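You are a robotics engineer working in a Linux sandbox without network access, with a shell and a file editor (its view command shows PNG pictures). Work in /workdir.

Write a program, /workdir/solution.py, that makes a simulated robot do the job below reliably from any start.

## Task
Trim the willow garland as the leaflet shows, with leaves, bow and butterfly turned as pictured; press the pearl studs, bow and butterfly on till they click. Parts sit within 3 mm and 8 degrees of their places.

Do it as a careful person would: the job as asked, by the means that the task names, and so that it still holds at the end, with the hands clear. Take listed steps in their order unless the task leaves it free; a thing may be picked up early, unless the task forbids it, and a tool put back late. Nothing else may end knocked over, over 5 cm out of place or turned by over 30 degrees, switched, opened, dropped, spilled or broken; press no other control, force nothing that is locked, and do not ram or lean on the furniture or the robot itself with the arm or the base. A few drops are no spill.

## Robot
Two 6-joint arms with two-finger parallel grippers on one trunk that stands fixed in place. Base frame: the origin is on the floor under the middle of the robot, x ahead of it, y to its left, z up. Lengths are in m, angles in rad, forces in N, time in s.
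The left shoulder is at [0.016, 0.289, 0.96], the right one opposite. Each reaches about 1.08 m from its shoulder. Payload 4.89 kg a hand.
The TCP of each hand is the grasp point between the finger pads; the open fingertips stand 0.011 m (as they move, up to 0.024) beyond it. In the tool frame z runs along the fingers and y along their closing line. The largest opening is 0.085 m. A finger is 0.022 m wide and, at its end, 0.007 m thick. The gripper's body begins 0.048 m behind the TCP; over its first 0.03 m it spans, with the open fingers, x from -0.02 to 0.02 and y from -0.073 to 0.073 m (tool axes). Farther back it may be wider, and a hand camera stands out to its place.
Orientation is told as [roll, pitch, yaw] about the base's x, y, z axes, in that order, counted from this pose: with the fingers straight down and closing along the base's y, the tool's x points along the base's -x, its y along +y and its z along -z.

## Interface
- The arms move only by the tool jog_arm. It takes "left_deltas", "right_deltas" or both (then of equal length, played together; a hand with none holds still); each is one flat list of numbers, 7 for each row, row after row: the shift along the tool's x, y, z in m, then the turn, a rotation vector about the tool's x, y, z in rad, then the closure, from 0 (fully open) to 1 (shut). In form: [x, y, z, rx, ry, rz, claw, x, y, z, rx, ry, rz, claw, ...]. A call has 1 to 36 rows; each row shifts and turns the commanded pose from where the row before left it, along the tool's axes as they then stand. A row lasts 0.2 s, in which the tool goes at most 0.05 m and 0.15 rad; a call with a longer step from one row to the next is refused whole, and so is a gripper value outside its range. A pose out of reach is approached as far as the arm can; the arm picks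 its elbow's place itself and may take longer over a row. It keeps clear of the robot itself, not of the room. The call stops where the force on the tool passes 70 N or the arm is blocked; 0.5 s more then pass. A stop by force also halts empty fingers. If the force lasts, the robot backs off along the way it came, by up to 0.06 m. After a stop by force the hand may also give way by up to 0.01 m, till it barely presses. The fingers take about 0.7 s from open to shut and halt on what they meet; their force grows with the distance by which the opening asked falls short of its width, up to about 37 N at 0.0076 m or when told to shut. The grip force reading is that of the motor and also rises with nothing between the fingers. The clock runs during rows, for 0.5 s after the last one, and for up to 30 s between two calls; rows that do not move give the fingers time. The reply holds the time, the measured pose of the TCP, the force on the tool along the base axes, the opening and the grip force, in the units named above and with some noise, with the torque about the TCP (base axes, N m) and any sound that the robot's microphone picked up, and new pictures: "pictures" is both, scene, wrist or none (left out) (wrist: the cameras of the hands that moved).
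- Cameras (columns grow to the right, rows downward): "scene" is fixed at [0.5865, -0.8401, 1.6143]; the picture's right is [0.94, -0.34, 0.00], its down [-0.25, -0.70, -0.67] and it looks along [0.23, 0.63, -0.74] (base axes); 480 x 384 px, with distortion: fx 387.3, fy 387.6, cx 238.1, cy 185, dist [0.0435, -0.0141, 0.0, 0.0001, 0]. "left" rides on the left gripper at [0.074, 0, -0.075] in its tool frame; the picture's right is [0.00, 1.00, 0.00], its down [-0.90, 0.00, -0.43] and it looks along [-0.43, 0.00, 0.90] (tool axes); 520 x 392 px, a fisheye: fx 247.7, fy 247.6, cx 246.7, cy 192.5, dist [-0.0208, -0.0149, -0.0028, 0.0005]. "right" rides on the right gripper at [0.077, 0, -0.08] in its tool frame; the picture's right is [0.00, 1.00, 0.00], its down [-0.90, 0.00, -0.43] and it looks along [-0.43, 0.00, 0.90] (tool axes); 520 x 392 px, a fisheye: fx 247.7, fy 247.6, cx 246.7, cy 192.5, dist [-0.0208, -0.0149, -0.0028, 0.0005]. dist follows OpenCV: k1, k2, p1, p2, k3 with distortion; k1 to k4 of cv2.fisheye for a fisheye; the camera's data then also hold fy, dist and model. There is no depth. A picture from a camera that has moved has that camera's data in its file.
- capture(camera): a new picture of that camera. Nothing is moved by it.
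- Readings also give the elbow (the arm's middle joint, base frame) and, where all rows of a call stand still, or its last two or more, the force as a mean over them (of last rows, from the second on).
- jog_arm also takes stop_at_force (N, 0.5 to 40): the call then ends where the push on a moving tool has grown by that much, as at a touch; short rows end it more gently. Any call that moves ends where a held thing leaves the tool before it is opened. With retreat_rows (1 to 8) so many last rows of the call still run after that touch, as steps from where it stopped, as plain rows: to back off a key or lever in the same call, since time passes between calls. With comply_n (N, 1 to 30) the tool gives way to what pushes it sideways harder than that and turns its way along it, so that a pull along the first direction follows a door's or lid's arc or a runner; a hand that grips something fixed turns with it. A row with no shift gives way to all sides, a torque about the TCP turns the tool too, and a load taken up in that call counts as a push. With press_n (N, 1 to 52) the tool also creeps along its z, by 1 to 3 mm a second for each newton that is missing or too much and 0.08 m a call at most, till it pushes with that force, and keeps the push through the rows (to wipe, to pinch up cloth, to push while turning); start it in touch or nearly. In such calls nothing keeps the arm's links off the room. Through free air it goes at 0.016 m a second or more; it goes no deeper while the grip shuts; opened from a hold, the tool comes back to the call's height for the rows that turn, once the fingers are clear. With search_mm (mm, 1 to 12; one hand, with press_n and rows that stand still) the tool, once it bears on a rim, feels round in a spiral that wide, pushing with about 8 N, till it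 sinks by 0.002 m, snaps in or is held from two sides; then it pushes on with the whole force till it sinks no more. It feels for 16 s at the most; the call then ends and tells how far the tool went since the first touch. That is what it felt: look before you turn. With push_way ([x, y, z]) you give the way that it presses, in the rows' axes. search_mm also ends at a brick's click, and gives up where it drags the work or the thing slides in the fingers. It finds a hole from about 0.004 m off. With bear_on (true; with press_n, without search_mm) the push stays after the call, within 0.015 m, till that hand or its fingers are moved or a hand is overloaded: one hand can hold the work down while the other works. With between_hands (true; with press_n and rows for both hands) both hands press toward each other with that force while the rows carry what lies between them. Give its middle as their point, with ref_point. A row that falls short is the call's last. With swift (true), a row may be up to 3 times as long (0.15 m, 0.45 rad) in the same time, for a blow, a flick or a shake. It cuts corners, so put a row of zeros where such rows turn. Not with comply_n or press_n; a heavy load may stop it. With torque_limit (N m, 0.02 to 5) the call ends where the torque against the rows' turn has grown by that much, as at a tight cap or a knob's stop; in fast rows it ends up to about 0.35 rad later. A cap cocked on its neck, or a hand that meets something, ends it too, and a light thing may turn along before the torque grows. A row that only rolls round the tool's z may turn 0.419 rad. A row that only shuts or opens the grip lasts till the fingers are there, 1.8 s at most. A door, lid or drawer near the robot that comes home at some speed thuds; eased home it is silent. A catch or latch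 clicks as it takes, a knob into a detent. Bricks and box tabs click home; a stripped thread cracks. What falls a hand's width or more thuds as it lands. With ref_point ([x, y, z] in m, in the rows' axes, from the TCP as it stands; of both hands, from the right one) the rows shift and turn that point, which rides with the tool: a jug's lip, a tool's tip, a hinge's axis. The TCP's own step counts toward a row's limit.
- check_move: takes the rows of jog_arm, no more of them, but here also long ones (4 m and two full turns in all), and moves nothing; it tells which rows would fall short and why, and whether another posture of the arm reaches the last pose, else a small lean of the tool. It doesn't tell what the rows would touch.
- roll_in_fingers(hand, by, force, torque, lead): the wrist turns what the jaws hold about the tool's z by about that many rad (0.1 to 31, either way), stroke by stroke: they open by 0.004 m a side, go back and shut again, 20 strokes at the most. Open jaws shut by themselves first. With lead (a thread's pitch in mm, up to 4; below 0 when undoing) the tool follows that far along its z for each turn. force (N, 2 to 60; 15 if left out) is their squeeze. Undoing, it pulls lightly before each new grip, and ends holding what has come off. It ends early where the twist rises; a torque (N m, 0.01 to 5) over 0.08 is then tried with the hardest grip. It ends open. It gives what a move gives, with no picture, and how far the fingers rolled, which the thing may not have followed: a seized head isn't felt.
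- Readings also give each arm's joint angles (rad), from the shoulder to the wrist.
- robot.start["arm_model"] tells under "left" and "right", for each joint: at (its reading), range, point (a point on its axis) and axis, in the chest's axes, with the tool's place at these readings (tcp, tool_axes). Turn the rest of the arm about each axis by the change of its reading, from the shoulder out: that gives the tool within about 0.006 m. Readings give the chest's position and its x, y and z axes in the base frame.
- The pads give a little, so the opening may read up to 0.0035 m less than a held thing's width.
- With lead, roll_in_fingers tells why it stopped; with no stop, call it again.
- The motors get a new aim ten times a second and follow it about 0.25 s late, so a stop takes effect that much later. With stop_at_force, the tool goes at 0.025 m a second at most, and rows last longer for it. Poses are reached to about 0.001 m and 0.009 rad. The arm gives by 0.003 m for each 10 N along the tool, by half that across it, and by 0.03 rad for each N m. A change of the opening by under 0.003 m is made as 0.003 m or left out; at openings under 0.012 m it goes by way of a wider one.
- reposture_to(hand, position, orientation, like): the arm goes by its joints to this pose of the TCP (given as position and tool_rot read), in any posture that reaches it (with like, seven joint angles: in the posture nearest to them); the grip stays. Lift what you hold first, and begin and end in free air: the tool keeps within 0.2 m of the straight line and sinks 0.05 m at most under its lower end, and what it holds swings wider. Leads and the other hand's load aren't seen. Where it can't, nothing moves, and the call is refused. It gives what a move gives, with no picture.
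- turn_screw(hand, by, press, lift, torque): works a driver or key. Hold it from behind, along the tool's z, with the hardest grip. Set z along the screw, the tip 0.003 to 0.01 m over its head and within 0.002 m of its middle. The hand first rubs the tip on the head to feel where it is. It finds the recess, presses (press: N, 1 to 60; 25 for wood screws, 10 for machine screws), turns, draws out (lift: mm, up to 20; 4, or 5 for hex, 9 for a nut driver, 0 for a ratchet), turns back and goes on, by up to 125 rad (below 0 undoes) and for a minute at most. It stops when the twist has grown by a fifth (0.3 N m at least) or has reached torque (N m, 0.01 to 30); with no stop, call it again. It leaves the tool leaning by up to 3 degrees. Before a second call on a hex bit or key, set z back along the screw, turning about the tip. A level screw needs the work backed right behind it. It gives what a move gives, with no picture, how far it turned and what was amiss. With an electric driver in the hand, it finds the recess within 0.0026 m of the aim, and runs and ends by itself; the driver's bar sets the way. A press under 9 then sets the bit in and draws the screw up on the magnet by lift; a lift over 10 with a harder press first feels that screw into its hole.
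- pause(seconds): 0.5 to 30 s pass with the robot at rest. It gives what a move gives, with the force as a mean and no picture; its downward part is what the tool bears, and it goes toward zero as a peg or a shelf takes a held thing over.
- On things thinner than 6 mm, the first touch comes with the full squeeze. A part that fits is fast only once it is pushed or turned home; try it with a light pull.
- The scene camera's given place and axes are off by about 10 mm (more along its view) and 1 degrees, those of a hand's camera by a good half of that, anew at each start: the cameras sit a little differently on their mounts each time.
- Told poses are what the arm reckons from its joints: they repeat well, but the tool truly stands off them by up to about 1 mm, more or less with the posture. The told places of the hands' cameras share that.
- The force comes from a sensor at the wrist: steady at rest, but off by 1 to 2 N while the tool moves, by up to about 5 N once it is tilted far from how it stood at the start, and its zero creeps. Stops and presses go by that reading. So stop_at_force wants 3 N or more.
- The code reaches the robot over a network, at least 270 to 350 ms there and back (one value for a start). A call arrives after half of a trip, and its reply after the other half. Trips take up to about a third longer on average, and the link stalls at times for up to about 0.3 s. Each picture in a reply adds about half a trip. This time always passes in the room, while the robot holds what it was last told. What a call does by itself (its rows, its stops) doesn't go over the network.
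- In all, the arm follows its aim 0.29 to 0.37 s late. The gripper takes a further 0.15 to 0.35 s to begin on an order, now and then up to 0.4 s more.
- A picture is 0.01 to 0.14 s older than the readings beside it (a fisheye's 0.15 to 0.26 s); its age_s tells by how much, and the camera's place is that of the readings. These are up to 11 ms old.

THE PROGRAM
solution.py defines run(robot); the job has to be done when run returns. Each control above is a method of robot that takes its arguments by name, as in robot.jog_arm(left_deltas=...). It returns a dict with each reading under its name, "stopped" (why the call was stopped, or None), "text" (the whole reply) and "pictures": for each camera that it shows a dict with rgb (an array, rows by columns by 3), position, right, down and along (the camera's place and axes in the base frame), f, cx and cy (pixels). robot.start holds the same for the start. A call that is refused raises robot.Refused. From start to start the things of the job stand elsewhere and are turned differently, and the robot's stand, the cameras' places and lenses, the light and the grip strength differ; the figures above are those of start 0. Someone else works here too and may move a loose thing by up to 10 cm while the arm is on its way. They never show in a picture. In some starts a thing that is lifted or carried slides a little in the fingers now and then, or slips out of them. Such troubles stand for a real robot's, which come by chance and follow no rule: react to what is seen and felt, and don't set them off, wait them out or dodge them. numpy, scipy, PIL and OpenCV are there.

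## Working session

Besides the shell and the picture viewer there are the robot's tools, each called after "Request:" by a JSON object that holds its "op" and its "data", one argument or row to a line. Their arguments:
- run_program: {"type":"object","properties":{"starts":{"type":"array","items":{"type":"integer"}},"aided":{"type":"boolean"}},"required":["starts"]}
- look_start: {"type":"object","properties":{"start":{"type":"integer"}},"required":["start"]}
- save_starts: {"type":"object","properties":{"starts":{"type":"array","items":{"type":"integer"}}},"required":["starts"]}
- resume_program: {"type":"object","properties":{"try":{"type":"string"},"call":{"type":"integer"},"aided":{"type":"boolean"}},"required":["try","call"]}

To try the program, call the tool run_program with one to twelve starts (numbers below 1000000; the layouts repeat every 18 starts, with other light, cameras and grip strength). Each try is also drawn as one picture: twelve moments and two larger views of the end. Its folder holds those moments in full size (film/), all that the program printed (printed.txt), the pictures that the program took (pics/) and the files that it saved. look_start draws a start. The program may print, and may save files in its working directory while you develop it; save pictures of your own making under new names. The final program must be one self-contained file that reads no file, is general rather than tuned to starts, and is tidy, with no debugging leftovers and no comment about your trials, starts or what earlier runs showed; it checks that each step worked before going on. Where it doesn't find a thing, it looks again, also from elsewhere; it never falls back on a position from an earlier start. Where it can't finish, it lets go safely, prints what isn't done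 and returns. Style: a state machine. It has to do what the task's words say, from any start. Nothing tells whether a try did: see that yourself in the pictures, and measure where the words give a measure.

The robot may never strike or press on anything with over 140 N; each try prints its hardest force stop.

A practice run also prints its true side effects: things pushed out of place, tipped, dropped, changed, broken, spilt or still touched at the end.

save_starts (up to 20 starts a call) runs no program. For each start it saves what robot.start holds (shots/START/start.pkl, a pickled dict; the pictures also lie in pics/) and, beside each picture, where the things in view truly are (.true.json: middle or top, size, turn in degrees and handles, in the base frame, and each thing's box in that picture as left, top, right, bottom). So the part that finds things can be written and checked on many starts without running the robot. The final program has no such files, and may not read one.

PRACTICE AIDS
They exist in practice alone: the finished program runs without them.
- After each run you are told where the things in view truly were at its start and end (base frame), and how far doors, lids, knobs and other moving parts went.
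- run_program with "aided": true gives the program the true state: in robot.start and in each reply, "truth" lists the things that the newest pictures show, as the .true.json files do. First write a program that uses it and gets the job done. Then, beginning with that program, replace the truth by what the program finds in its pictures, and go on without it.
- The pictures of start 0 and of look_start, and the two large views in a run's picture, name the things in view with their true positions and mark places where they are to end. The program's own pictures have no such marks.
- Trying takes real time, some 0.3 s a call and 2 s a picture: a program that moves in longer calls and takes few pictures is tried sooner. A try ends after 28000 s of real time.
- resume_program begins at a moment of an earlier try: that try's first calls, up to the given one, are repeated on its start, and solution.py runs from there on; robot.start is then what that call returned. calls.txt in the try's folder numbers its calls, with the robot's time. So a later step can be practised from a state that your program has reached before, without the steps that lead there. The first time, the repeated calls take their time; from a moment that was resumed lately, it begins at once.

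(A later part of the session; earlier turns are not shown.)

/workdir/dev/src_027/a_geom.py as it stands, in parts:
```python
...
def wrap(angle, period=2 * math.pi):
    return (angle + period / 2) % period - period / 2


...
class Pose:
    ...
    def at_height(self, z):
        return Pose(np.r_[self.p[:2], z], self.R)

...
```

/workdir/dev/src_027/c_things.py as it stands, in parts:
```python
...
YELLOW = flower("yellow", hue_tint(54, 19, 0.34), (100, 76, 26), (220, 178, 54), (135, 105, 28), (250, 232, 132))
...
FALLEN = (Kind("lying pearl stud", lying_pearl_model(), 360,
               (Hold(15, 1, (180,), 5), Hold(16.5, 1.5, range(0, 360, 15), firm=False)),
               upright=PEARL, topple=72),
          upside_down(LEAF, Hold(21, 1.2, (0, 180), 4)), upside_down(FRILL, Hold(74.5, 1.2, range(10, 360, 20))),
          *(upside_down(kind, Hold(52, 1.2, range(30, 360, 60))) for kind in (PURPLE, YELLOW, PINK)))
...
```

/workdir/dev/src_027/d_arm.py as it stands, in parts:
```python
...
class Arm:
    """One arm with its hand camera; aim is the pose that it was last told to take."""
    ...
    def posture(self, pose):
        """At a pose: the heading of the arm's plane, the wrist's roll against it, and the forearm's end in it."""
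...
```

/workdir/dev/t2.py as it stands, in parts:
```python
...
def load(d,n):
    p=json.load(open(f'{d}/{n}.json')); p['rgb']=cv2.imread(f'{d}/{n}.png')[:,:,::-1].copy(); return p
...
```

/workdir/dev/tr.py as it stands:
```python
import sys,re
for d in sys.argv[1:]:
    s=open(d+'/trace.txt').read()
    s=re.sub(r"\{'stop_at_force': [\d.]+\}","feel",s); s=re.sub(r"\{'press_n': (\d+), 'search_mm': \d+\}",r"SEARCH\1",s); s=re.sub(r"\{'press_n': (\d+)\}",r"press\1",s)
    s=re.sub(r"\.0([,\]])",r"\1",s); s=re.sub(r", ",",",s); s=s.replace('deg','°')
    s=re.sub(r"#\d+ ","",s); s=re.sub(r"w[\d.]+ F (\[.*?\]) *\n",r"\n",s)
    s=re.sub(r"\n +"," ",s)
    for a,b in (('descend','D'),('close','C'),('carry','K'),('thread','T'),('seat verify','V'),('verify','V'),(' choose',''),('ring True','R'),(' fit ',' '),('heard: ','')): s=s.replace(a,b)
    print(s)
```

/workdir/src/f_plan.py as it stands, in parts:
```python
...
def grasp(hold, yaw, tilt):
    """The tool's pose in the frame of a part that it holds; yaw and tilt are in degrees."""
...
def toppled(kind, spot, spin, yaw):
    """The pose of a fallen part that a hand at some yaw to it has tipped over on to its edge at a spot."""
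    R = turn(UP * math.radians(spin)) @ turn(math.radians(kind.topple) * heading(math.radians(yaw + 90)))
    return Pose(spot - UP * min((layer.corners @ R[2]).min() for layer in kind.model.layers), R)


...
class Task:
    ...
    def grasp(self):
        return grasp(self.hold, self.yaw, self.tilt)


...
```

Request:
{"op": "run_program", "data": {
  "starts": [2027,2036,2030,2020,2023,2032]
}}

```text
start 2027: the program ran to its end; ended at 1073 s after 339 calls; force stops 0; side effects: none; picture: runs/031_start2027/film.png
truly, at the start (base frame, m): willow ring middle [0.83, -0.059, 0.772], turned -79.0 degrees; leaf pair middle [0.663, 0.149, 0.745], turned 36.0 degrees; leaf pair middle [0.631, 0.228, 0.745], turned -84.0 degrees; leaf pair middle [0.707, -0.283, 0.745], turned -138.0 degrees; leaf pair middle [0.79, -0.431, 0.745], turned -52.0 degrees; lace frill middle [1.013, 0.323, 0.745], turned -40.0 degrees; lace frill middle [0.96, -0.473, 0.745], turned 15.0 degrees; pink wooden flower middle [0.709, 0.097, 0.745], turned -63.0 degrees; pink wooden flower middle [1.057, -0.283, 0.745], turned 43.0 degrees; yellow wooden flower middle [0.775, -0.519, 0.745], turned 62.0 degrees; yellow wooden flower middle [0.734, 0.392, 0.745], turned -150.0 degrees; purple wooden flower middle [0.949, -0.289, 0.745], turned -68.0 degrees; purple wooden flower middle [0.712, 0.29, 0.745], turned 104.0 degrees; pearl stud middle [0.916, 0.224, 0.749], turned 172.0 degrees; pearl stud middle [0.9, -0.349, 0.749], turned -25.0 degrees; pearl stud middle [0.728, -0.333, 0.749], turned -141.0 degrees
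truly, at the end (base frame, m): willow ring middle [0.83, -0.057, 0.772], turned -80.0 degrees; leaf pair middle [0.89, 0.029, 0.779], turned 56.0 degrees; leaf pair middle [0.744, 0.003, 0.779], turned -34.0 degrees; leaf pair middle [0.771, -0.143, 0.779], turned -133.0 degrees; leaf pair middle [0.917, -0.116, 0.779], turned -35.0 degrees; lace frill middle [0.811, 0.046, 0.779], turned -60.0 degrees; lace frill middle [0.849, -0.16, 0.779], turned 63.0 degrees; pink wooden flower middle [0.744, 0.003, 0.79], turned -94.0 degrees; pink wooden flower middle [0.771, -0.143, 0.79], turned -14.0 degrees; yellow wooden flower middle [0.849, -0.16, 0.79], turned 39.0 degrees; yellow wooden flower middle [0.772, 0.118, 0.745], turned 55.0 degrees; purple wooden flower middle [0.917, -0.117, 0.79], turned -32.0 degrees; purple wooden flower middle [0.89, 0.029, 0.79], turned 115.0 degrees; pearl stud middle [0.916, 0.224, 0.749], turned 172.0 degrees; pearl stud middle [0.902, -0.347, 0.749], turned -25.0 degrees; pearl stud middle [0.728, -0.333, 0.749], turned -141.0 degrees
Setback: the lace frill slipped out
Setback: the lace frill had to be set straight
Setback: the yellow flower slipped out
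Setback: the overturned yellow flower had to be set straight
Setback: the fingers did not come down round the overturned yellow flower
Setback: something is in the way of the overturned yellow flower
Setback: the overturned yellow flower had to be set straight
Setback: something is in the way of the overturned yellow flower
Setback: the overturned yellow flower had to be set straight
Setback: something is in the way of the overturned yellow flower
Setback: the overturned yellow flower had to be set straight
Setback: something is in the way of the overturned yellow flower
Setback: the overturned yellow flower had to be set straight
Setback: something is in the way of the overturned yellow flower
Giving up: something is in the way of the overturned yellow flower
Not done: the yellow flower on seat 2 is missing, the pearl stud on seat 1 is missing, the pearl stud on seat 2 is missing, the pearl stud on seat 3 is missing, the pearl stud on seat 5 is missing, the pearl stud on seat 6 is missing, the pearl stud on seat 7 is missing, the butterfly on seat 0 is missing, the bow on seat 4 is missing

start 2036: the program ran to its end; ended at 1392 s after 442 calls; force stops 0; side effects: none; picture: runs/031_start2036/film.png
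truly, at the start (base frame, m): willow ring middle [0.83, -0.059, 0.772], turned -79.0 degrees; leaf pair middle [0.654, 0.11, 0.745], turned -73.0 degrees; leaf pair middle [0.641, 0.261, 0.745], turned 109.0 degrees; leaf pair middle [0.69, -0.214, 0.745], turned 129.0 degrees; leaf pair middle [1.05, -0.465, 0.745], turned 9.0 degrees; lace frill middle [0.894, 0.241, 0.745], turned -140.0 degrees; lace frill middle [0.815, -0.505, 0.745], turned 48.0 degrees; pink wooden flower middle [0.73, 0.115, 0.745], turned -66.0 degrees; pink wooden flower middle [0.979, -0.339, 0.745], turned 10.0 degrees; yellow wooden flower middle [0.848, -0.383, 0.745], turned -4.0 degrees; yellow wooden flower middle [0.816, 0.155, 0.745], turned 13.0 degrees; purple wooden flower middle [0.825, -0.238, 0.745], turned -61.0 degrees; purple wooden flower middle [0.753, 0.369, 0.745], turned 126.0 degrees; pearl stud middle [0.827, 0.278, 0.749], turned -137.0 degrees; pearl stud middle [0.902, -0.437, 0.749], turned 18.0 degrees; pearl stud middle [1.082, -0.297, 0.749], turned 135.0 degrees
truly, at the end (base frame, m): willow ring middle [0.825, -0.057, 0.772], turned -78.0 degrees; leaf pair middle [0.736, 0.0, 0.779], turned -3.0 degrees; leaf pair middle [0.882, 0.031, 0.779], turned -123.0 degrees; leaf pair middle [0.768, -0.145, 0.779], turned -123.0 degrees; leaf pair middle [0.913, -0.114, 0.779], turned -34.0 degrees; lace frill middle [0.803, 0.046, 0.779], turned -47.0 degrees; lace frill middle [0.847, -0.159, 0.779], turned 82.0 degrees; pink wooden flower middle [0.736, 0.0, 0.79], turned -89.0 degrees; pink wooden flower middle [0.768, -0.145, 0.79], turned -3.0 degrees; yellow wooden flower middle [0.846, -0.16, 0.79], turned -18.0 degrees; yellow wooden flower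 middle [0.802, 0.046, 0.79], turned -18.0 degrees; purple wooden flower middle [0.912, -0.114, 0.79], turned -94.0 degrees; purple wooden flower middle [0.882, 0.032, 0.79], turned 117.0 degrees; pearl stud middle [0.882, 0.031, 0.804], turned -150.0 degrees; pearl stud middle [0.846, -0.16, 0.804], turned 40.0 degrees; pearl stud middle [0.913, -0.114, 0.804], turned -138.0 degrees
Setback: the fingers did not come down round the lace frill
Setback: the lace frill slipped out
Setback: the lace frill had to be set straight
Setback: the fingers caught the ring with the yellow flower
Setback: the yellow flower slipped out
Setback: the yellow flower had to be set straight
Setback: the pearl stud slipped out
Setback: the fingers did not come down round the lying pearl stud
Setback: no pearl stud was found within reach
Setback: the fingers did not come down round the lying pearl stud
Setback: no pearl stud was found within reach
Giving up: (cut short) no pearl stud was found within reach
Not done: the pearl stud on seat 2 is missing, the butterfly on seat 0 is missing, the bow on seat 4 is missing

start 2030: the program ran to its end; ended at 1155 s after 349 calls; force stops 0; side effects: none; picture: runs/031_start2030/film.png
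truly, at the start (base frame, m): willow ring middle [0.799, -0.017, 0.772], turned -83.0 degrees; leaf pair middle [0.619, 0.146, 0.745], turned -73.0 degrees; leaf pair middle [0.603, 0.326, 0.745], turned 111.0 degrees; leaf pair middle [0.703, -0.253, 0.745], turned -79.0 degrees; leaf pair middle [0.684, -0.357, 0.745], turned 110.0 degrees; lace frill middle [0.95, 0.448, 0.745], turned -70.0 degrees; lace frill middle [0.771, -0.461, 0.745], turned 151.0 degrees; pink wooden flower middle [0.927, 0.252, 0.745], turned -156.0 degrees; pink wooden flower middle [0.794, -0.331, 0.745], turned 22.0 degrees; yellow wooden flower middle [0.967, -0.321, 0.745], turned -97.0 degrees; yellow wooden flower middle [0.718, 0.321, 0.745], turned 124.0 degrees; purple wooden flower middle [0.873, -0.283, 0.745], turned 128.0 degrees; purple wooden flower middle [0.687, 0.245, 0.745], turned -128.0 degrees; pearl stud middle [0.569, 0.207, 0.749], turned -137.0 degrees; pearl stud middle [0.961, -0.405, 0.749], turned -82.0 degrees; pearl stud middle [0.856, -0.385, 0.749], turned -74.0 degrees
truly, at the end (base frame, m): willow ring middle [0.798, 0.023, 0.772], turned -83.0 degrees; leaf pair middle [0.716, 0.088, 0.779], turned -38.0 degrees; leaf pair middle [0.863, 0.105, 0.779], turned -128.0 degrees; leaf pair middle [0.881, -0.042, 0.779], turned -38.0 degrees; leaf pair middle [0.733, -0.06, 0.779], turned -127.0 degrees; lace frill middle [0.785, 0.127, 0.779], turned -103.0 degrees; lace frill middle [0.811, -0.081, 0.779], turned -103.0 degrees; pink wooden flower middle [0.715, 0.087, 0.79], turned 142.0 degrees; pink wooden flower middle [0.733, -0.06, 0.79], turned -7.0 degrees; yellow wooden flower middle [0.811, -0.081, 0.79], turned -83.0 degrees; yellow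 wooden flower middle [0.785, 0.127, 0.79], turned 97.0 degrees; purple wooden flower middle [0.628, 0.192, 0.764], turned 157.0 degrees; purple wooden flower middle [0.862, 0.105, 0.79], turned -128.0 degrees; pearl stud middle [0.569, 0.207, 0.749], turned -137.0 degrees; pearl stud middle [0.961, -0.405, 0.749], turned -82.0 degrees; pearl stud middle [0.856, -0.385, 0.749], turned -74.0 degrees
Setback: the lace frill slipped out
Setback: the overturned lace frill had to be set straight
Setback: the fingers did not come down round the overturned lace frill
Setback: the overturned lace frill had to be set straight
Setback: the lace frill is not where it was
Setback: the lace frill had to be set straight
Setback: the purple flower slipped out
Setback: the ring had to be slid aside
Setback: the overturned purple flower had to be set straight
Setback: the overturned purple flower had to be set straight
Setback: the purple flower slipped out
Setback: the overturned purple flower is not where it was
Setback: no purple flower was found within reach
Giving up: (cut short) no purple flower was found within reach
Not done: the purple flower on seat 7 is missing, the pearl stud on seat 1 is missing, the pearl stud on seat 2 is missing, the pearl stud on seat 3 is missing, the pearl stud on seat 5 is missing, the pearl stud on seat 6 is missing, the pearl stud on seat 7 is missing, the butterfly on seat 0 is missing, the bow on seat 4 is missing

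start 2020: the program ran to its end; ended at 992 s after 304 calls; force stops 0; side effects: none; picture: runs/031_start2020/film.png
truly, at the start (base frame, m): willow ring middle [0.794, -0.095, 0.772], turned -79.0 degrees; leaf pair middle [0.614, 0.071, 0.745], turned -81.0 degrees; leaf pair middle [0.583, 0.181, 0.745], turned -156.0 degrees; leaf pair middle [0.728, -0.339, 0.745], turned -66.0 degrees; leaf pair middle [0.737, -0.563, 0.745], turned 136.0 degrees; lace frill middle [0.701, 0.258, 0.745], turned -64.0 degrees; lace frill middle [0.79, -0.452, 0.745], turned -82.0 degrees; pink wooden flower middle [0.694, 0.079, 0.745], turned -66.0 degrees; pink wooden flower middle [0.931, -0.301, 0.745], turned 118.0 degrees; yellow wooden flower middle [0.792, -0.278, 0.745], turned -64.0 degrees; yellow wooden flower middle [0.905, 0.335, 0.745], turned -117.0 degrees; purple wooden flower middle [1.045, -0.405, 0.745], turned -63.0 degrees; purple wooden flower middle [0.726, 0.14, 0.745], turned -51.0 degrees; pearl stud middle [0.824, 0.263, 0.749], turned 120.0 degrees; pearl stud middle [0.955, -0.437, 0.749], turned 100.0 degrees; pearl stud middle [1.014, -0.309, 0.749], turned -161.0 degrees
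truly, at the end (base frame, m): willow ring middle [0.758, -0.087, 0.772], turned -79.0 degrees; leaf pair middle [0.816, 0.0, 0.779], turned -124.0 degrees; leaf pair middle [0.671, -0.029, 0.779], turned 149.0 degrees; leaf pair middle [0.846, -0.146, 0.779], turned 147.0 degrees; leaf pair middle [0.7, -0.175, 0.779], turned -124.0 degrees; lace frill middle [0.737, 0.016, 0.779], turned -79.0 degrees; lace frill middle [0.778, -0.19, 0.779], turned -57.0 degrees; pink wooden flower middle [0.67, -0.029, 0.79], turned -34.0 degrees; pink wooden flower middle [0.7, -0.175, 0.79], turned 116.0 degrees; yellow wooden flower middle [0.705, -0.095, 0.745], turned -140.0 degrees; yellow wooden flower middle [0.738, 0.015, 0.79], turned -139.0 degrees; purple wooden flower middle [0.846, -0.145, 0.79], turned -93.0 degrees; purple wooden flower middle [0.817, 0.0, 0.79], turned -64.0 degrees; pearl stud middle [0.824, 0.263, 0.749], turned 120.0 degrees; pearl stud middle [0.955, -0.437, 0.749], turned 100.0 degrees; pearl stud middle [1.014, -0.309, 0.749], turned -161.0 degrees
Setback: the fingers did not come down round the leaf pair
Setback: the leaf pair slipped out
Setback: the ring had to be slid aside
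Setback: the overturned leaf pair had to be set straight
Setback: the overturned leaf pair had to be set straight
Setback: the yellow flower slipped out
Setback: the ring had to be slid aside
Setback: no yellow flower was found within reach
Setback: no yellow flower was found within reach
Giving up: (cut short) no yellow flower was found within reach
Not done: the yellow flower on seat 6 is missing, the pearl stud on seat 1 is missing, the pearl stud on seat 2 is missing, the pearl stud on seat 3 is missing, the pearl stud on seat 5 is missing, the pearl stud on seat 6 is missing, the pearl stud on seat 7 is missing, the butterfly on seat 0 is missing, the bow on seat 4 is missing

start 2023: the program ran to its end; ended at 1197 s after 403 calls; force stops 0; side effects: none; picture: runs/031_start2023/film.png
truly, at the start (base frame, m): willow ring middle [0.794, -0.024, 0.772], turned -79.0 degrees; leaf pair middle [0.626, 0.136, 0.745], turned -68.0 degrees; leaf pair middle [0.596, 0.263, 0.745], turned -84.0 degrees; leaf pair middle [0.695, -0.247, 0.745], turned -84.0 degrees; leaf pair middle [0.905, -0.422, 0.745], turned -141.0 degrees; lace frill middle [0.743, 0.415, 0.745], turned 106.0 degrees; lace frill middle [0.771, -0.436, 0.745], turned -68.0 degrees; pink wooden flower middle [0.673, 0.187, 0.745], turned -79.0 degrees; pink wooden flower middle [0.829, -0.318, 0.745], turned 15.0 degrees; yellow wooden flower middle [0.969, -0.229, 0.745], turned -23.0 degrees; yellow wooden flower middle [0.875, 0.197, 0.745], turned -131.0 degrees; purple wooden flower middle [0.809, -0.169, 0.745], turned -43.0 degrees; purple wooden flower middle [0.925, 0.305, 0.745], turned 142.0 degrees; pearl stud middle [0.92, 0.228, 0.749], turned -131.0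 degrees; pearl stud middle [1.002, -0.294, 0.749], turned -112.0 degrees; pearl stud middle [0.929, -0.279, 0.749], turned 143.0 degrees
truly, at the end (base frame, m): willow ring middle [0.78, -0.039, 0.772], turned -78.0 degrees; leaf pair middle [0.837, 0.048, 0.779], turned 56.0 degrees; leaf pair middle [0.692, 0.019, 0.779], turned -33.0 degrees; leaf pair middle [0.722, -0.127, 0.779], turned 57.0 degrees; leaf pair middle [0.868, -0.097, 0.779], turned 137.0 degrees; lace frill middle [0.758, 0.064, 0.779], turned 82.0 degrees; lace frill middle [0.8, -0.142, 0.779], turned -40.0 degrees; pink wooden flower middle [0.692, 0.019, 0.79], turned -93.0 degrees; pink wooden flower middle [0.722, -0.127, 0.79], turned -3.0 degrees; yellow wooden flower middle [0.8, -0.142, 0.79], turned 102.0 degrees; yellow wooden flower middle [0.758, 0.064, 0.79], turned -139.0 degrees; purple wooden flower middle [0.868, -0.097, 0.79], turned -100.0 degrees; purple wooden flower middle [0.837, 0.049, 0.79], turned 116.0 degrees; pearl stud middle [0.837, 0.048, 0.804], turned -145.0 degrees; pearl stud middle [0.956, -0.069, 0.749], turned 179.0 degrees; pearl stud middle [0.801, -0.142, 0.804], turned 155.0 degrees
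Setback: the leaf pair slipped out
Setback: the yellow flower slipped out
Setback: no yellow flower was found within reach
Setback: no yellow flower was found within reach
Setback: the ring had to be slid aside
Setback: the overturned yellow flower had to be set straight
Setback: the overturned yellow flower had to be set straight
Setback: the pearl stud slipped out
Setback: the ring had to be slid aside
([*garland.things(garland.stacks, seat), *garland.over(kind, seat)])
                                                                ~~~~~~~~~~~~^^^^^^^^^^^^
  File "solution.py", line 988, in over
    if step_of(upper) > step_of(kind)]
       ~~~~~~~^^^^^^^
  File "solution.py", line 685, in step_of
    return next(step for step, parts in enumerate(STEPS) if kind in parts.values())
StopIteration

start 2032: the program ran to its end; ended at 1022 s after 346 calls; force stops 0; side effects: none; picture: runs/031_start2032/film.png
truly, at the start (base frame, m): willow ring middle [0.794, -0.024, 0.772], turned -79.0 degrees; leaf pair middle [0.639, 0.145, 0.745], turned -8.0 degrees; leaf pair middle [0.591, 0.243, 0.745], turned 64.0 degrees; leaf pair middle [0.694, -0.275, 0.745], turned -59.0 degrees; leaf pair middle [1.05, -0.397, 0.745], turned 174.0 degrees; lace frill middle [0.63, 0.356, 0.745], turned 118.0 degrees; lace frill middle [0.781, -0.348, 0.745], turned -102.0 degrees; pink wooden flower middle [0.76, 0.426, 0.745], turned 18.0 degrees; pink wooden flower middle [0.884, -0.386, 0.745], turned 42.0 degrees; yellow wooden flower middle [0.799, -0.217, 0.745], turned -33.0 degrees; yellow wooden flower middle [0.703, 0.206, 0.745], turned 24.0 degrees; purple wooden flower middle [0.952, -0.183, 0.745], turned -146.0 degrees; purple wooden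 flower middle [0.872, 0.369, 0.745], turned 122.0 degrees; pearl stud middle [0.862, 0.282, 0.749], turned 90.0 degrees; pearl stud middle [0.93, -0.316, 0.749], turned -75.0 degrees; pearl stud middle [0.936, -0.419, 0.749], turned 11.0 degrees
truly, at the end (base frame, m): willow ring middle [0.798, -0.017, 0.772], turned -75.0 degrees; leaf pair middle [0.85, 0.074, 0.779], turned 79.0 degrees; leaf pair middle [0.707, 0.035, 0.779], turned -32.0 degrees; leaf pair middle [0.745, -0.108, 0.779], turned 60.0 degrees; leaf pair middle [0.888, -0.07, 0.779], turned -100.0 degrees; lace frill middle [0.771, 0.085, 0.779], turned 103.0 degrees; lace frill middle [0.824, -0.119, 0.779], turned 4.0 degrees; pink wooden flower middle [0.707, 0.036, 0.79], turned -30.0 degrees; pink wooden flower middle [0.745, -0.108, 0.79], turned 61.0 degrees; yellow wooden flower middle [0.824, -0.119, 0.79], turned -135.0 degrees; yellow wooden flower middle [0.771, 0.085, 0.79], turned 45.0 degrees; purple wooden flower middle [0.888, -0.07, 0.79], turned -86.0 degrees; purple wooden flower middle [0.851, 0.073, 0.79], turned 120.0 degrees; pearl stud middle [0.718, -0.233, 0.749], turned 165.0 degrees; pearl stud middle [0.888, -0.07, 0.804], turned -65.0 degrees; pearl stud middle [0.824, -0.119, 0.804], turned 35.0 degrees
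Setback: the lace frill slipped out
Setback: the step was broken off (stopped in row 2 (left hand): the held thing left the tool; the commanded pose is now the measured one)
Setback: the lace frill is not where it was
Setback: the yellow flower slipped out
Setback: the yellow flower had to be set straight
Setback: the pink flower slipped out
Setback: the fingers did not come down round the pink flower
Setback: the pearl stud slipped out
Setback: the lying pearl stud had to be set straight
([*garland.things(garland.stacks, seat), *garland.over(kind, seat)])
                                                                ~~~~~~~~~~~~^^^^^^^^^^^^
  File "solution.py", line 988, in over
    if step_of(upper) > step_of(kind)]
       ~~~~~~~^^^^^^^
  File "solution.py", line 685, in step_of
    return next(step for step, parts in enumerate(STEPS) if kind in parts.values())
StopIteration
```

```bash
cd /workdir; python dev/tr.py runs/031_start2027 | sed -n '/@@ NODRAW/,$p' | cut -c1-700 | grep -v "judge$" | head -16; grep -A3 "set_down" runs/031_start2027/trace.txt | tail -12; echo; echo "#### 2020"; python dev/tr.py runs/031_start2020 | sed -n '/@@ NODRAW/,$p' | cut -c1-700 | grep -v "judge$" | head -16
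```

```text
@@ NODRAW
@@ TUCK pink flower 5 1 30 feel z22.2  feel h15.2 (-0.3,-0.1)  feel h0.6 (-0.4,-0.3) w47.2 F [-0,0,1] touch feel h0.5 (-1,-0.4) w47.2 F [-1,0,0] touch search_near s66 R 7 (1,-1.1) -0.6° s63-66 sought [pink flower 0.89 (736.8,-187.1) z0 lean0 yaw29] 17s
== 553s right pink flower (1058.2,-284.6) seat None yaw 30 tilt 28 spin 0 to (887.3,-273.2) yaw-50 lean0 cost 0.4 s75 0.92 (-0.8,0.1) -0.0° D feel z24.5  s76 0.92 (0.2,-0.1) -0.0° C set_down feel h15.7 (0.4,0.1)  feel h-0.2 (0.2,0.3) 
== 606s right pink flower (736.8,-187.1) seat None yaw 0 tilt 0 spin 0 to (718.8,-242.7) yaw0 lean0 cost 0.0 s81 0.90 (-0.4,-0.3) -0.1° D feel z22.4  s82 0.88 (0.2,0.1) -0.1° C lift_clear draw (0,0.0) s83 ring False 1 (0,0.0) 0.0° set_down feel h15.0 (0.2,-0.8)  feel h0.3 (-0.3,-0.6) w47.6 F [-0,1,1] touch
== 691s left yellow flower (734,392.0) seat 2 yaw 60 tilt 0 spin 180  cost 0.0 s92 0.97 (-0.9,-0.5) -0.2° D feel z22.2  s93 0.88 (0.1,0.4) 0.2° C K
@@ TEST yellow flower r76 lost !! the yellow flower slipped out search_near s97 R 7 (-0.6,0.5) -0.0° s94-97 sought [overturned yellow flower 0.97 (818.8,-55.1) z0 lean0 yaw23] 6s
== 726s left overturned yellow flower (818.8,-55.1) seat None yaw 270 tilt 0 spin 0 to (695.1,122.6) yaw70 lean0 cost 1.1 s98 0.97 (0,-0.1) 0.1° D feel z21.8  s99 0.97 (-0,-0.1) -0.0° C set_down feel h14.6 (0.1,0.5)  feel h-0.1 (-0,0.3) w52.0 F [1,0,1] touch !! the overturned yellow flower had to be set straight search_near s103 R 7 (0.3,0.1) -0.1° s100-103 sought [overturned yellow flower 0.97 (695.7,123.0) z0 lean0 yaw10] 6s
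== 768s left overturned yellow flower (695.7,123.0) seat None yaw 330 tilt 28 spin 0 to (738.1,334.1) yaw90 lean108 cost 3.2 s104 0.98 (0,0.3) 0.0° D feel z24.2  s105 -0.18 (-0,0.0) 0.1° !! the fingers did not come down round the overturned yellow flower search_near s109 R 7 (0,0.1) -0.0° s106-109 sought [overturned yellow flower 0.98 (768.8,116.7) z0 lean0 yaw-5] 2s
== 794s left overturned yellow flower (768.8,116.7) seat None yaw 330 tilt 28 spin 0 to (674,241.0) yaw105 lean108 cost 3.2 s110 0.98 (0.2,-0.2) -0.0° D feel z24.1  s111 0.97 (0.2,-0.1) 0.1° C set_down feel h88.4 (8,-2.3) w52.0 F [-0,-0,-0] the arm was blocked (hand on something outside) !! something is in the way of the overturned yellow flower refind_ring s112 R 6 (-0,-0.4) 0.1° put_back set_down feel h16.3 (0.2,0.7)  feel h-0.0 (0.8,0.4)  !! the overturned yellow flower had to be set straight search_near s116 R 7 (0.2,0.0) -0.1° s113-116 sought [overturned yellow flower 0.97 (770.5,117.6) z0 lean0 yaw-5] 5s
== 849s left overturned yellow flower (770.5,117.6) seat None yaw 330 tilt 28 spin 0 to (674.1,240.6) yaw105 lean108 cost 3.2 s117 0.98 (0.4,0.2) 0.1° D feel z24.6  s118 0.96 (-0.1,-0.0) 0.1° C set_down feel h87.3 (2.1,-1.6) w52.0 F [-0,-0,0] the arm was blocked (hand on something outside) !! something is in the way of the overturned yellow flower refind_ring s119 R 6 (0.2,-0.6) -0.1° put_back set_down feel h15.6 (0.6,-0.2)  feel h0.1 (0.8,-0.4) w52.0 F [1,1,2] touch !! the overturned yellow flower had to be set straight search_near s123 R 7 (0,0.1) -0.1° s120-123 sought [overturned yellow flower 0.97 (771.7,117.8) z0 lean0 yaw55] 5s
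== 907s left overturned yellow flower (771.7,117.8) seat None yaw 270 tilt 28 spin 0 to (674.1,240.9) yaw165 lean108 cost 3.2 s124 0.98 (-0.2,-0.2) 0.2° D feel z24.7  s125 0.96 (0.3,0.1) -0.2° C set_down feel h87.5 (4.1,-0.4) w52.0 F [-0,-0,0] the arm was blocked (hand on something outside) !! something is in the way of the overturned yellow flower refind_ring s126 R 6 (0.2,0.0) -0.1° put_back set_down feel h16.3 (0.7,0.8)  feel h0.1 (0.7,1.7)  !! the overturned yellow flower had to be set straight search_near s130 R 7 (0.3,-0.1) -0.1° s127-130 sought [overturned yellow flower 0.97 (772,119.8) z0 lean0 yaw-5] 6s
== 964s left overturned yellow flower (772,119.8) seat None yaw 330 tilt 28 spin 0 to (674,240.9) yaw105 lean108 cost 3.2 s131 0.98 (0,-0.0) 0.1° D feel z24.2  s132 0.96 (0.7,-0.1) 0.1° C set_down feel h82.8 (2.8,-2.1) w52.0 F [-1,1,-1] the arm was blocked (hand on something outside) !! something is in the way of the overturned yellow flower refind_ring s133 R 6 (-0.4,-0.2) -0.1° put_back set_down feel h15.2 (-0.6,-0.9)  feel h0.0 (-0.8,-1.6) w52.0 F [0,1,2] touch !! the overturned yellow flower had to be set straight search_near s137 R 7 (-0.1,-0.3) -0.1° s134-137 sought [overturned yellow flower 0.97 (771.7,118.8) z0 lean0 yaw55] 6s
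== 1024s left overturned yellow flower (771.7,118.8) seat None yaw 270 tilt 28 spin 0 to (673.9,240.7) yaw165 lean108 cost 3.2 s138 0.98 (0.2,-0.2) -0.1° D feel z24.2  s139 0.95 (0.3,0.0) 0.1° C set_down feel h85.3 (3.9,-1.3) w52.0 F [-1,-0,-0] the arm was blocked (hand on something outside) !! something is in the way of the overturned yellow flower give_up
@@ FAILED yellow flower something is in the way of the overturned yellow flower feel h16.0 (-0.8,-0.4)  feel h0.3 (-0.6,-0.2)  finish report
end 1072s

  !! something is in the way of the overturned yellow flower
  refind_ring
--
  set_down
     #318 {'stop_at_force': 5.0} h15.2 (-0.6,-0.9) w52.0 F [-0.0, 1.0, 1.0] 
     #319 {'stop_at_force': 4.0} h0.0 (-0.8,-1.6) w52.0 F [0.0, 1.0, 2.0] touch
  !! the overturned yellow flower had to be set straight
--
  set_down
     #332 {'stop_at_force': 5.0} h85.3 (3.9,-1.3) w52.0 F [-1.0, -0.0, -0.0] the arm was blocked (hand on something outside)
  !! something is in the way of the overturned yellow flower
  give_up

#### 2020
@@ NODRAW
@@ TUCK yellow flower 3 -1 315 feel z22.5  feel h15.1 (-2,0.1)  feel h-0.1 (-1.5,-0.1)  feel h-0.1 (-1.5,-0.0)  search_near s84 R 7 (-0.4,0.2) 0.0° s81-84 sought [yellow flower 0.93 (715.8,-44.7) z0 lean0 yaw16] 6s
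== 707s left yellow flower (715.8,-44.7) seat None yaw 300 tilt -8 spin 0 to (760.1,-75.3) yaw-20 lean0 cost 0.2 s94 0.97 (0.1,0.1) 0.1° s94 0.97 (0.1,0.1) 0.1° D feel z23.8  s95 0.95 (0.2,-0.2) -0.1° C lift_clear draw (19.7,-13.7) feel h0.3 (-24.6,16.8)  s96 R 4 (-0.2,0.3) -0.0° set_down feel h15.9 (0.2,0.7)  feel h0.1 (0.3,0.9) 
== 768s right yellow flower (791.7,-278.0) seat 6 yaw 60 tilt 0 spin 0  cost 0.1 s101 0.96 (-0.3,-0.0) -0.1° D feel z22.7  s102 0.93 (-0.2,0.0) -0.1° C K
@@ TEST yellow flower r71 lost !! the yellow flower slipped out search_near s106 R 7 (-0.3,-0.1) -0.1° s103-106 sought [yellow flower 0.95 (705.7,-95.3) z0 lean0 yaw40] 8s
== 801s right purple flower (1044.2,-404.2) seat None yaw 30 tilt 28 spin 0 to (829.6,-469.2) yaw-70 lean0 cost 0.4 s107 0.96 (-0.7,-0.2) -0.4° D feel z24.2  s108 0.93 (0.2,0.0) 0.0° C set_down feel h15.6 (0,-0.1)  feel h-0.2 (-0.1,0.1)  search_near s112 ring False 1 (0,0.0) 0.0° s109-112 sought [purple flower 0.94 (830,-469.8) z0 lean0 yaw50] 8s
== SLIDE right yellow flower (705.7,-95.3) hold (96.8,-40.1,-3.4) shift (-4.2,-9.8) cost 0.6 room -3 s121 R 6 (0.1,-0.2) 0.1° feel z29.9  feel z30.2  !! the ring had to be slid aside search_near s125 R 8 (1.8,-1.8) 1.1° s122-125 sought [yellow flower 0.96 (705.6,-95.2) z0 lean0 yaw40] 8s !! no yellow flower was found within reach survey s126-139 sought 1s !! no yellow flower was found within reach survey
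@@ FAILED yellow flower (cut short) no yellow flower was found within reach finish report
end 992s
```

```bash
cd /workdir; cat > /tmp/t7.py <<'E'
exec(open('/workdir/dev/lib.py').read())
K=[f for f in FALLEN if f.upright is YELLOW][0]
class R: start=pickle.load(open(f'/workdir/shots/{2027%18}/start.pkl','rb'))
A=Arm(R,'left')
for spin in range(0,360,15):
    P=toppled(K,np.array([0.674,0.241,0.74]),spin,330)
    if abs(wrap(math.degrees(P.yaw)-105,360))<8:
        T=P@grasp(K.holds[0],330,28); print(spin,P.p,T.p,'z',T.R[:,2],'x',T.R[:,0],'wrist',T.p-0.242*T.R[:,2],A.posture(T.at_height(0.858)),A.posture(T))
E
python /tmp/t7.py; ls runs/031_start2027/film; grep -h -B0 "blocked" runs/0[12]*/trace.txt | cut -c1-200 | head; for s in 2030 2020 2023 2032; do python dev/tr.py runs/031_start$s | grep -E "lean(108|72)" | sed -E 's/ s[0-9]+ [-0-9.]+ \([^)]*\) [-0-9.]+°//g' | cut -c1-420; done
```

```text
105 [0.674 0.241 0.766] [0.68  0.264 0.762] z [-0.255 -0.951 -0.174] x [-0.045 -0.168  0.985] wrist [0.742 0.495 0.804] (0.30548114321928055, 0.2660813214748021, array([0.612, 0.193, 0.035])) (0.30548114321928055, 0.2660813214748021, array([ 0.612,  0.193, -0.061]))
00_0s.png
01_27s.png
02_79s.png
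03_147s.png
04_186s.png
05_237s.png
06_324s.png
07_415s.png
08_526s.png
09_737s.png
10_915s.png
11_1073s.png
     #116 {} h82.2 (-0.6,-0.8) w51.9 F [-5.0, 1.0, 5.0] the arm was blocked
--
     #117 {} h83.1 (0.4,0.5) w51.9 F [-4.0, 1.0, 5.0] the arm was blocked (forearm on something outside)
--
     #118 {} h86.4 (0.4,0.6) w51.9 F [-4.0, 1.0, 5.0] the arm was blocked (forearm on something outside)
--
     #119 {} h88.9 (1.1,1.5) w51.9 F [-5.0, 2.0, 6.0] the arm was blocked (forearm on something outside)
--
     #120 {} h88.3 (2.5,1.8) w51.9 F [-4.0, 1.0, 5.0] the arm was blocked (forearm on something outside)
--
== 417s right overturned lace frill (635.7,144.0) seat None yaw 30 tilt 28 spin 0 to (707.3,-270.4) yaw-105 lean108 cost 3.8 D feel z20.8  !! the fingers did not come down round the overturned lace frill search_near s72 R 7 (-0.3,0.1) 0.2° s69-72 sought [overturned lace frill 0.76 (651.8,77.0) z0 lean0 yaw10] 14s
== 459s left overturned lace frill (651.8,77.0) seat None yaw 330 tilt 28 spin 0 to (632.6,183.7) yaw60 lean108 cost 3.7 D feel z18.1  C lift_clear draw (-13.4,8.7) feel h-38.4 (7.3,-98.2)  s75 ring False 0 (0,0.0) 0.0° set_down feel h14.7 (0.6,0.5)  feel h4.2 (0.9,0.3) w74.8 F [1,0,-0] touch !! the overturned lace frill had to be set straight search_near s79 R 5 (0.4,-0.2) -0.1° s76-79 sought 0s survey s80-85 sought
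== 939s right overturned purple flower (786.6,-200.3) seat None yaw 330 tilt 28 spin 0 to (724.7,-208.5) yaw-30 lean108 cost 3.2 D feel z24.6  C set_down feel h15.4 (-0,1.1)  feel h15.3 (-0.3,1.5) w52.0 F [-3,1,7] touch !! the overturned purple flower had to be set straight search_near s147 R 7 (0,-0.0) -0.0° s144-147 sought [purple flower 0.95 (740.6,-237.8) z0 lean0 yaw29] 8s
== 1094s left overturned purple flower (623.1,183.7) seat None yaw 270 tilt 28 spin 0 to (624.3,283.0) yaw135 lean108 cost 3.2 !! the overturned purple flower is not where it was search_near s172 R 6 (-0,-0.1) -0.1° s169-172 sought 0s survey s173-178 sought 0s s179-184 sought 0s !! no purple flower was found within reach survey
== 429s left overturned leaf pair (617.1,162.1) seat None yaw 180 tilt 28 spin 0 to (633.2,186.0) yaw-150 lean108 cost 3.2 D feel z26.8  C set_down feel h15.0 (-0.4,0.7)  feel h-0.7 (-0.2,0.6)  !! the overturned leaf pair had to be set straight search_near s66 R 6 (0.4,-0.2) 0.1° s63-66 sought [leaf pair 0.96 (678.5,205.8) z0 lean0 yaw18] 19s
== 896s right overturned yellow flower (836.7,-268.4) seat None yaw 330 tilt 28 spin 0 to (816.9,-272.6) yaw-45 lean108 cost 3.2 D feel z24.4  C set_down feel h16.1 (-0.3,0.2) w52.0 F [-1,-4,4] touch !! the overturned yellow flower had to be set straight search_near s156 R 7 (-0.3,0.3) -0.0° s153-156 sought [yellow flower 0.95 (833.7,-307.7) z0 lean0 yaw40] 6s
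== 913s right lying pearl stud (712.4,-306.1) seat None yaw 180 tilt 14 spin 0 to (707.1,-225.7) yaw150 lean72 cost 2.3 D feel z27.0  C set_down feel h14.3 (0,0.6)  feel h-0.3 (-0.7,0.6) w14.5 F [2,-2,-0] touch !! the lying pearl stud had to be set straight search_near s139 R 7 (1,0.7) 0.2° s136-139 sought [pearl stud 0.97 (717.6,-232.3) z0 lean0 yaw0] 2s
```

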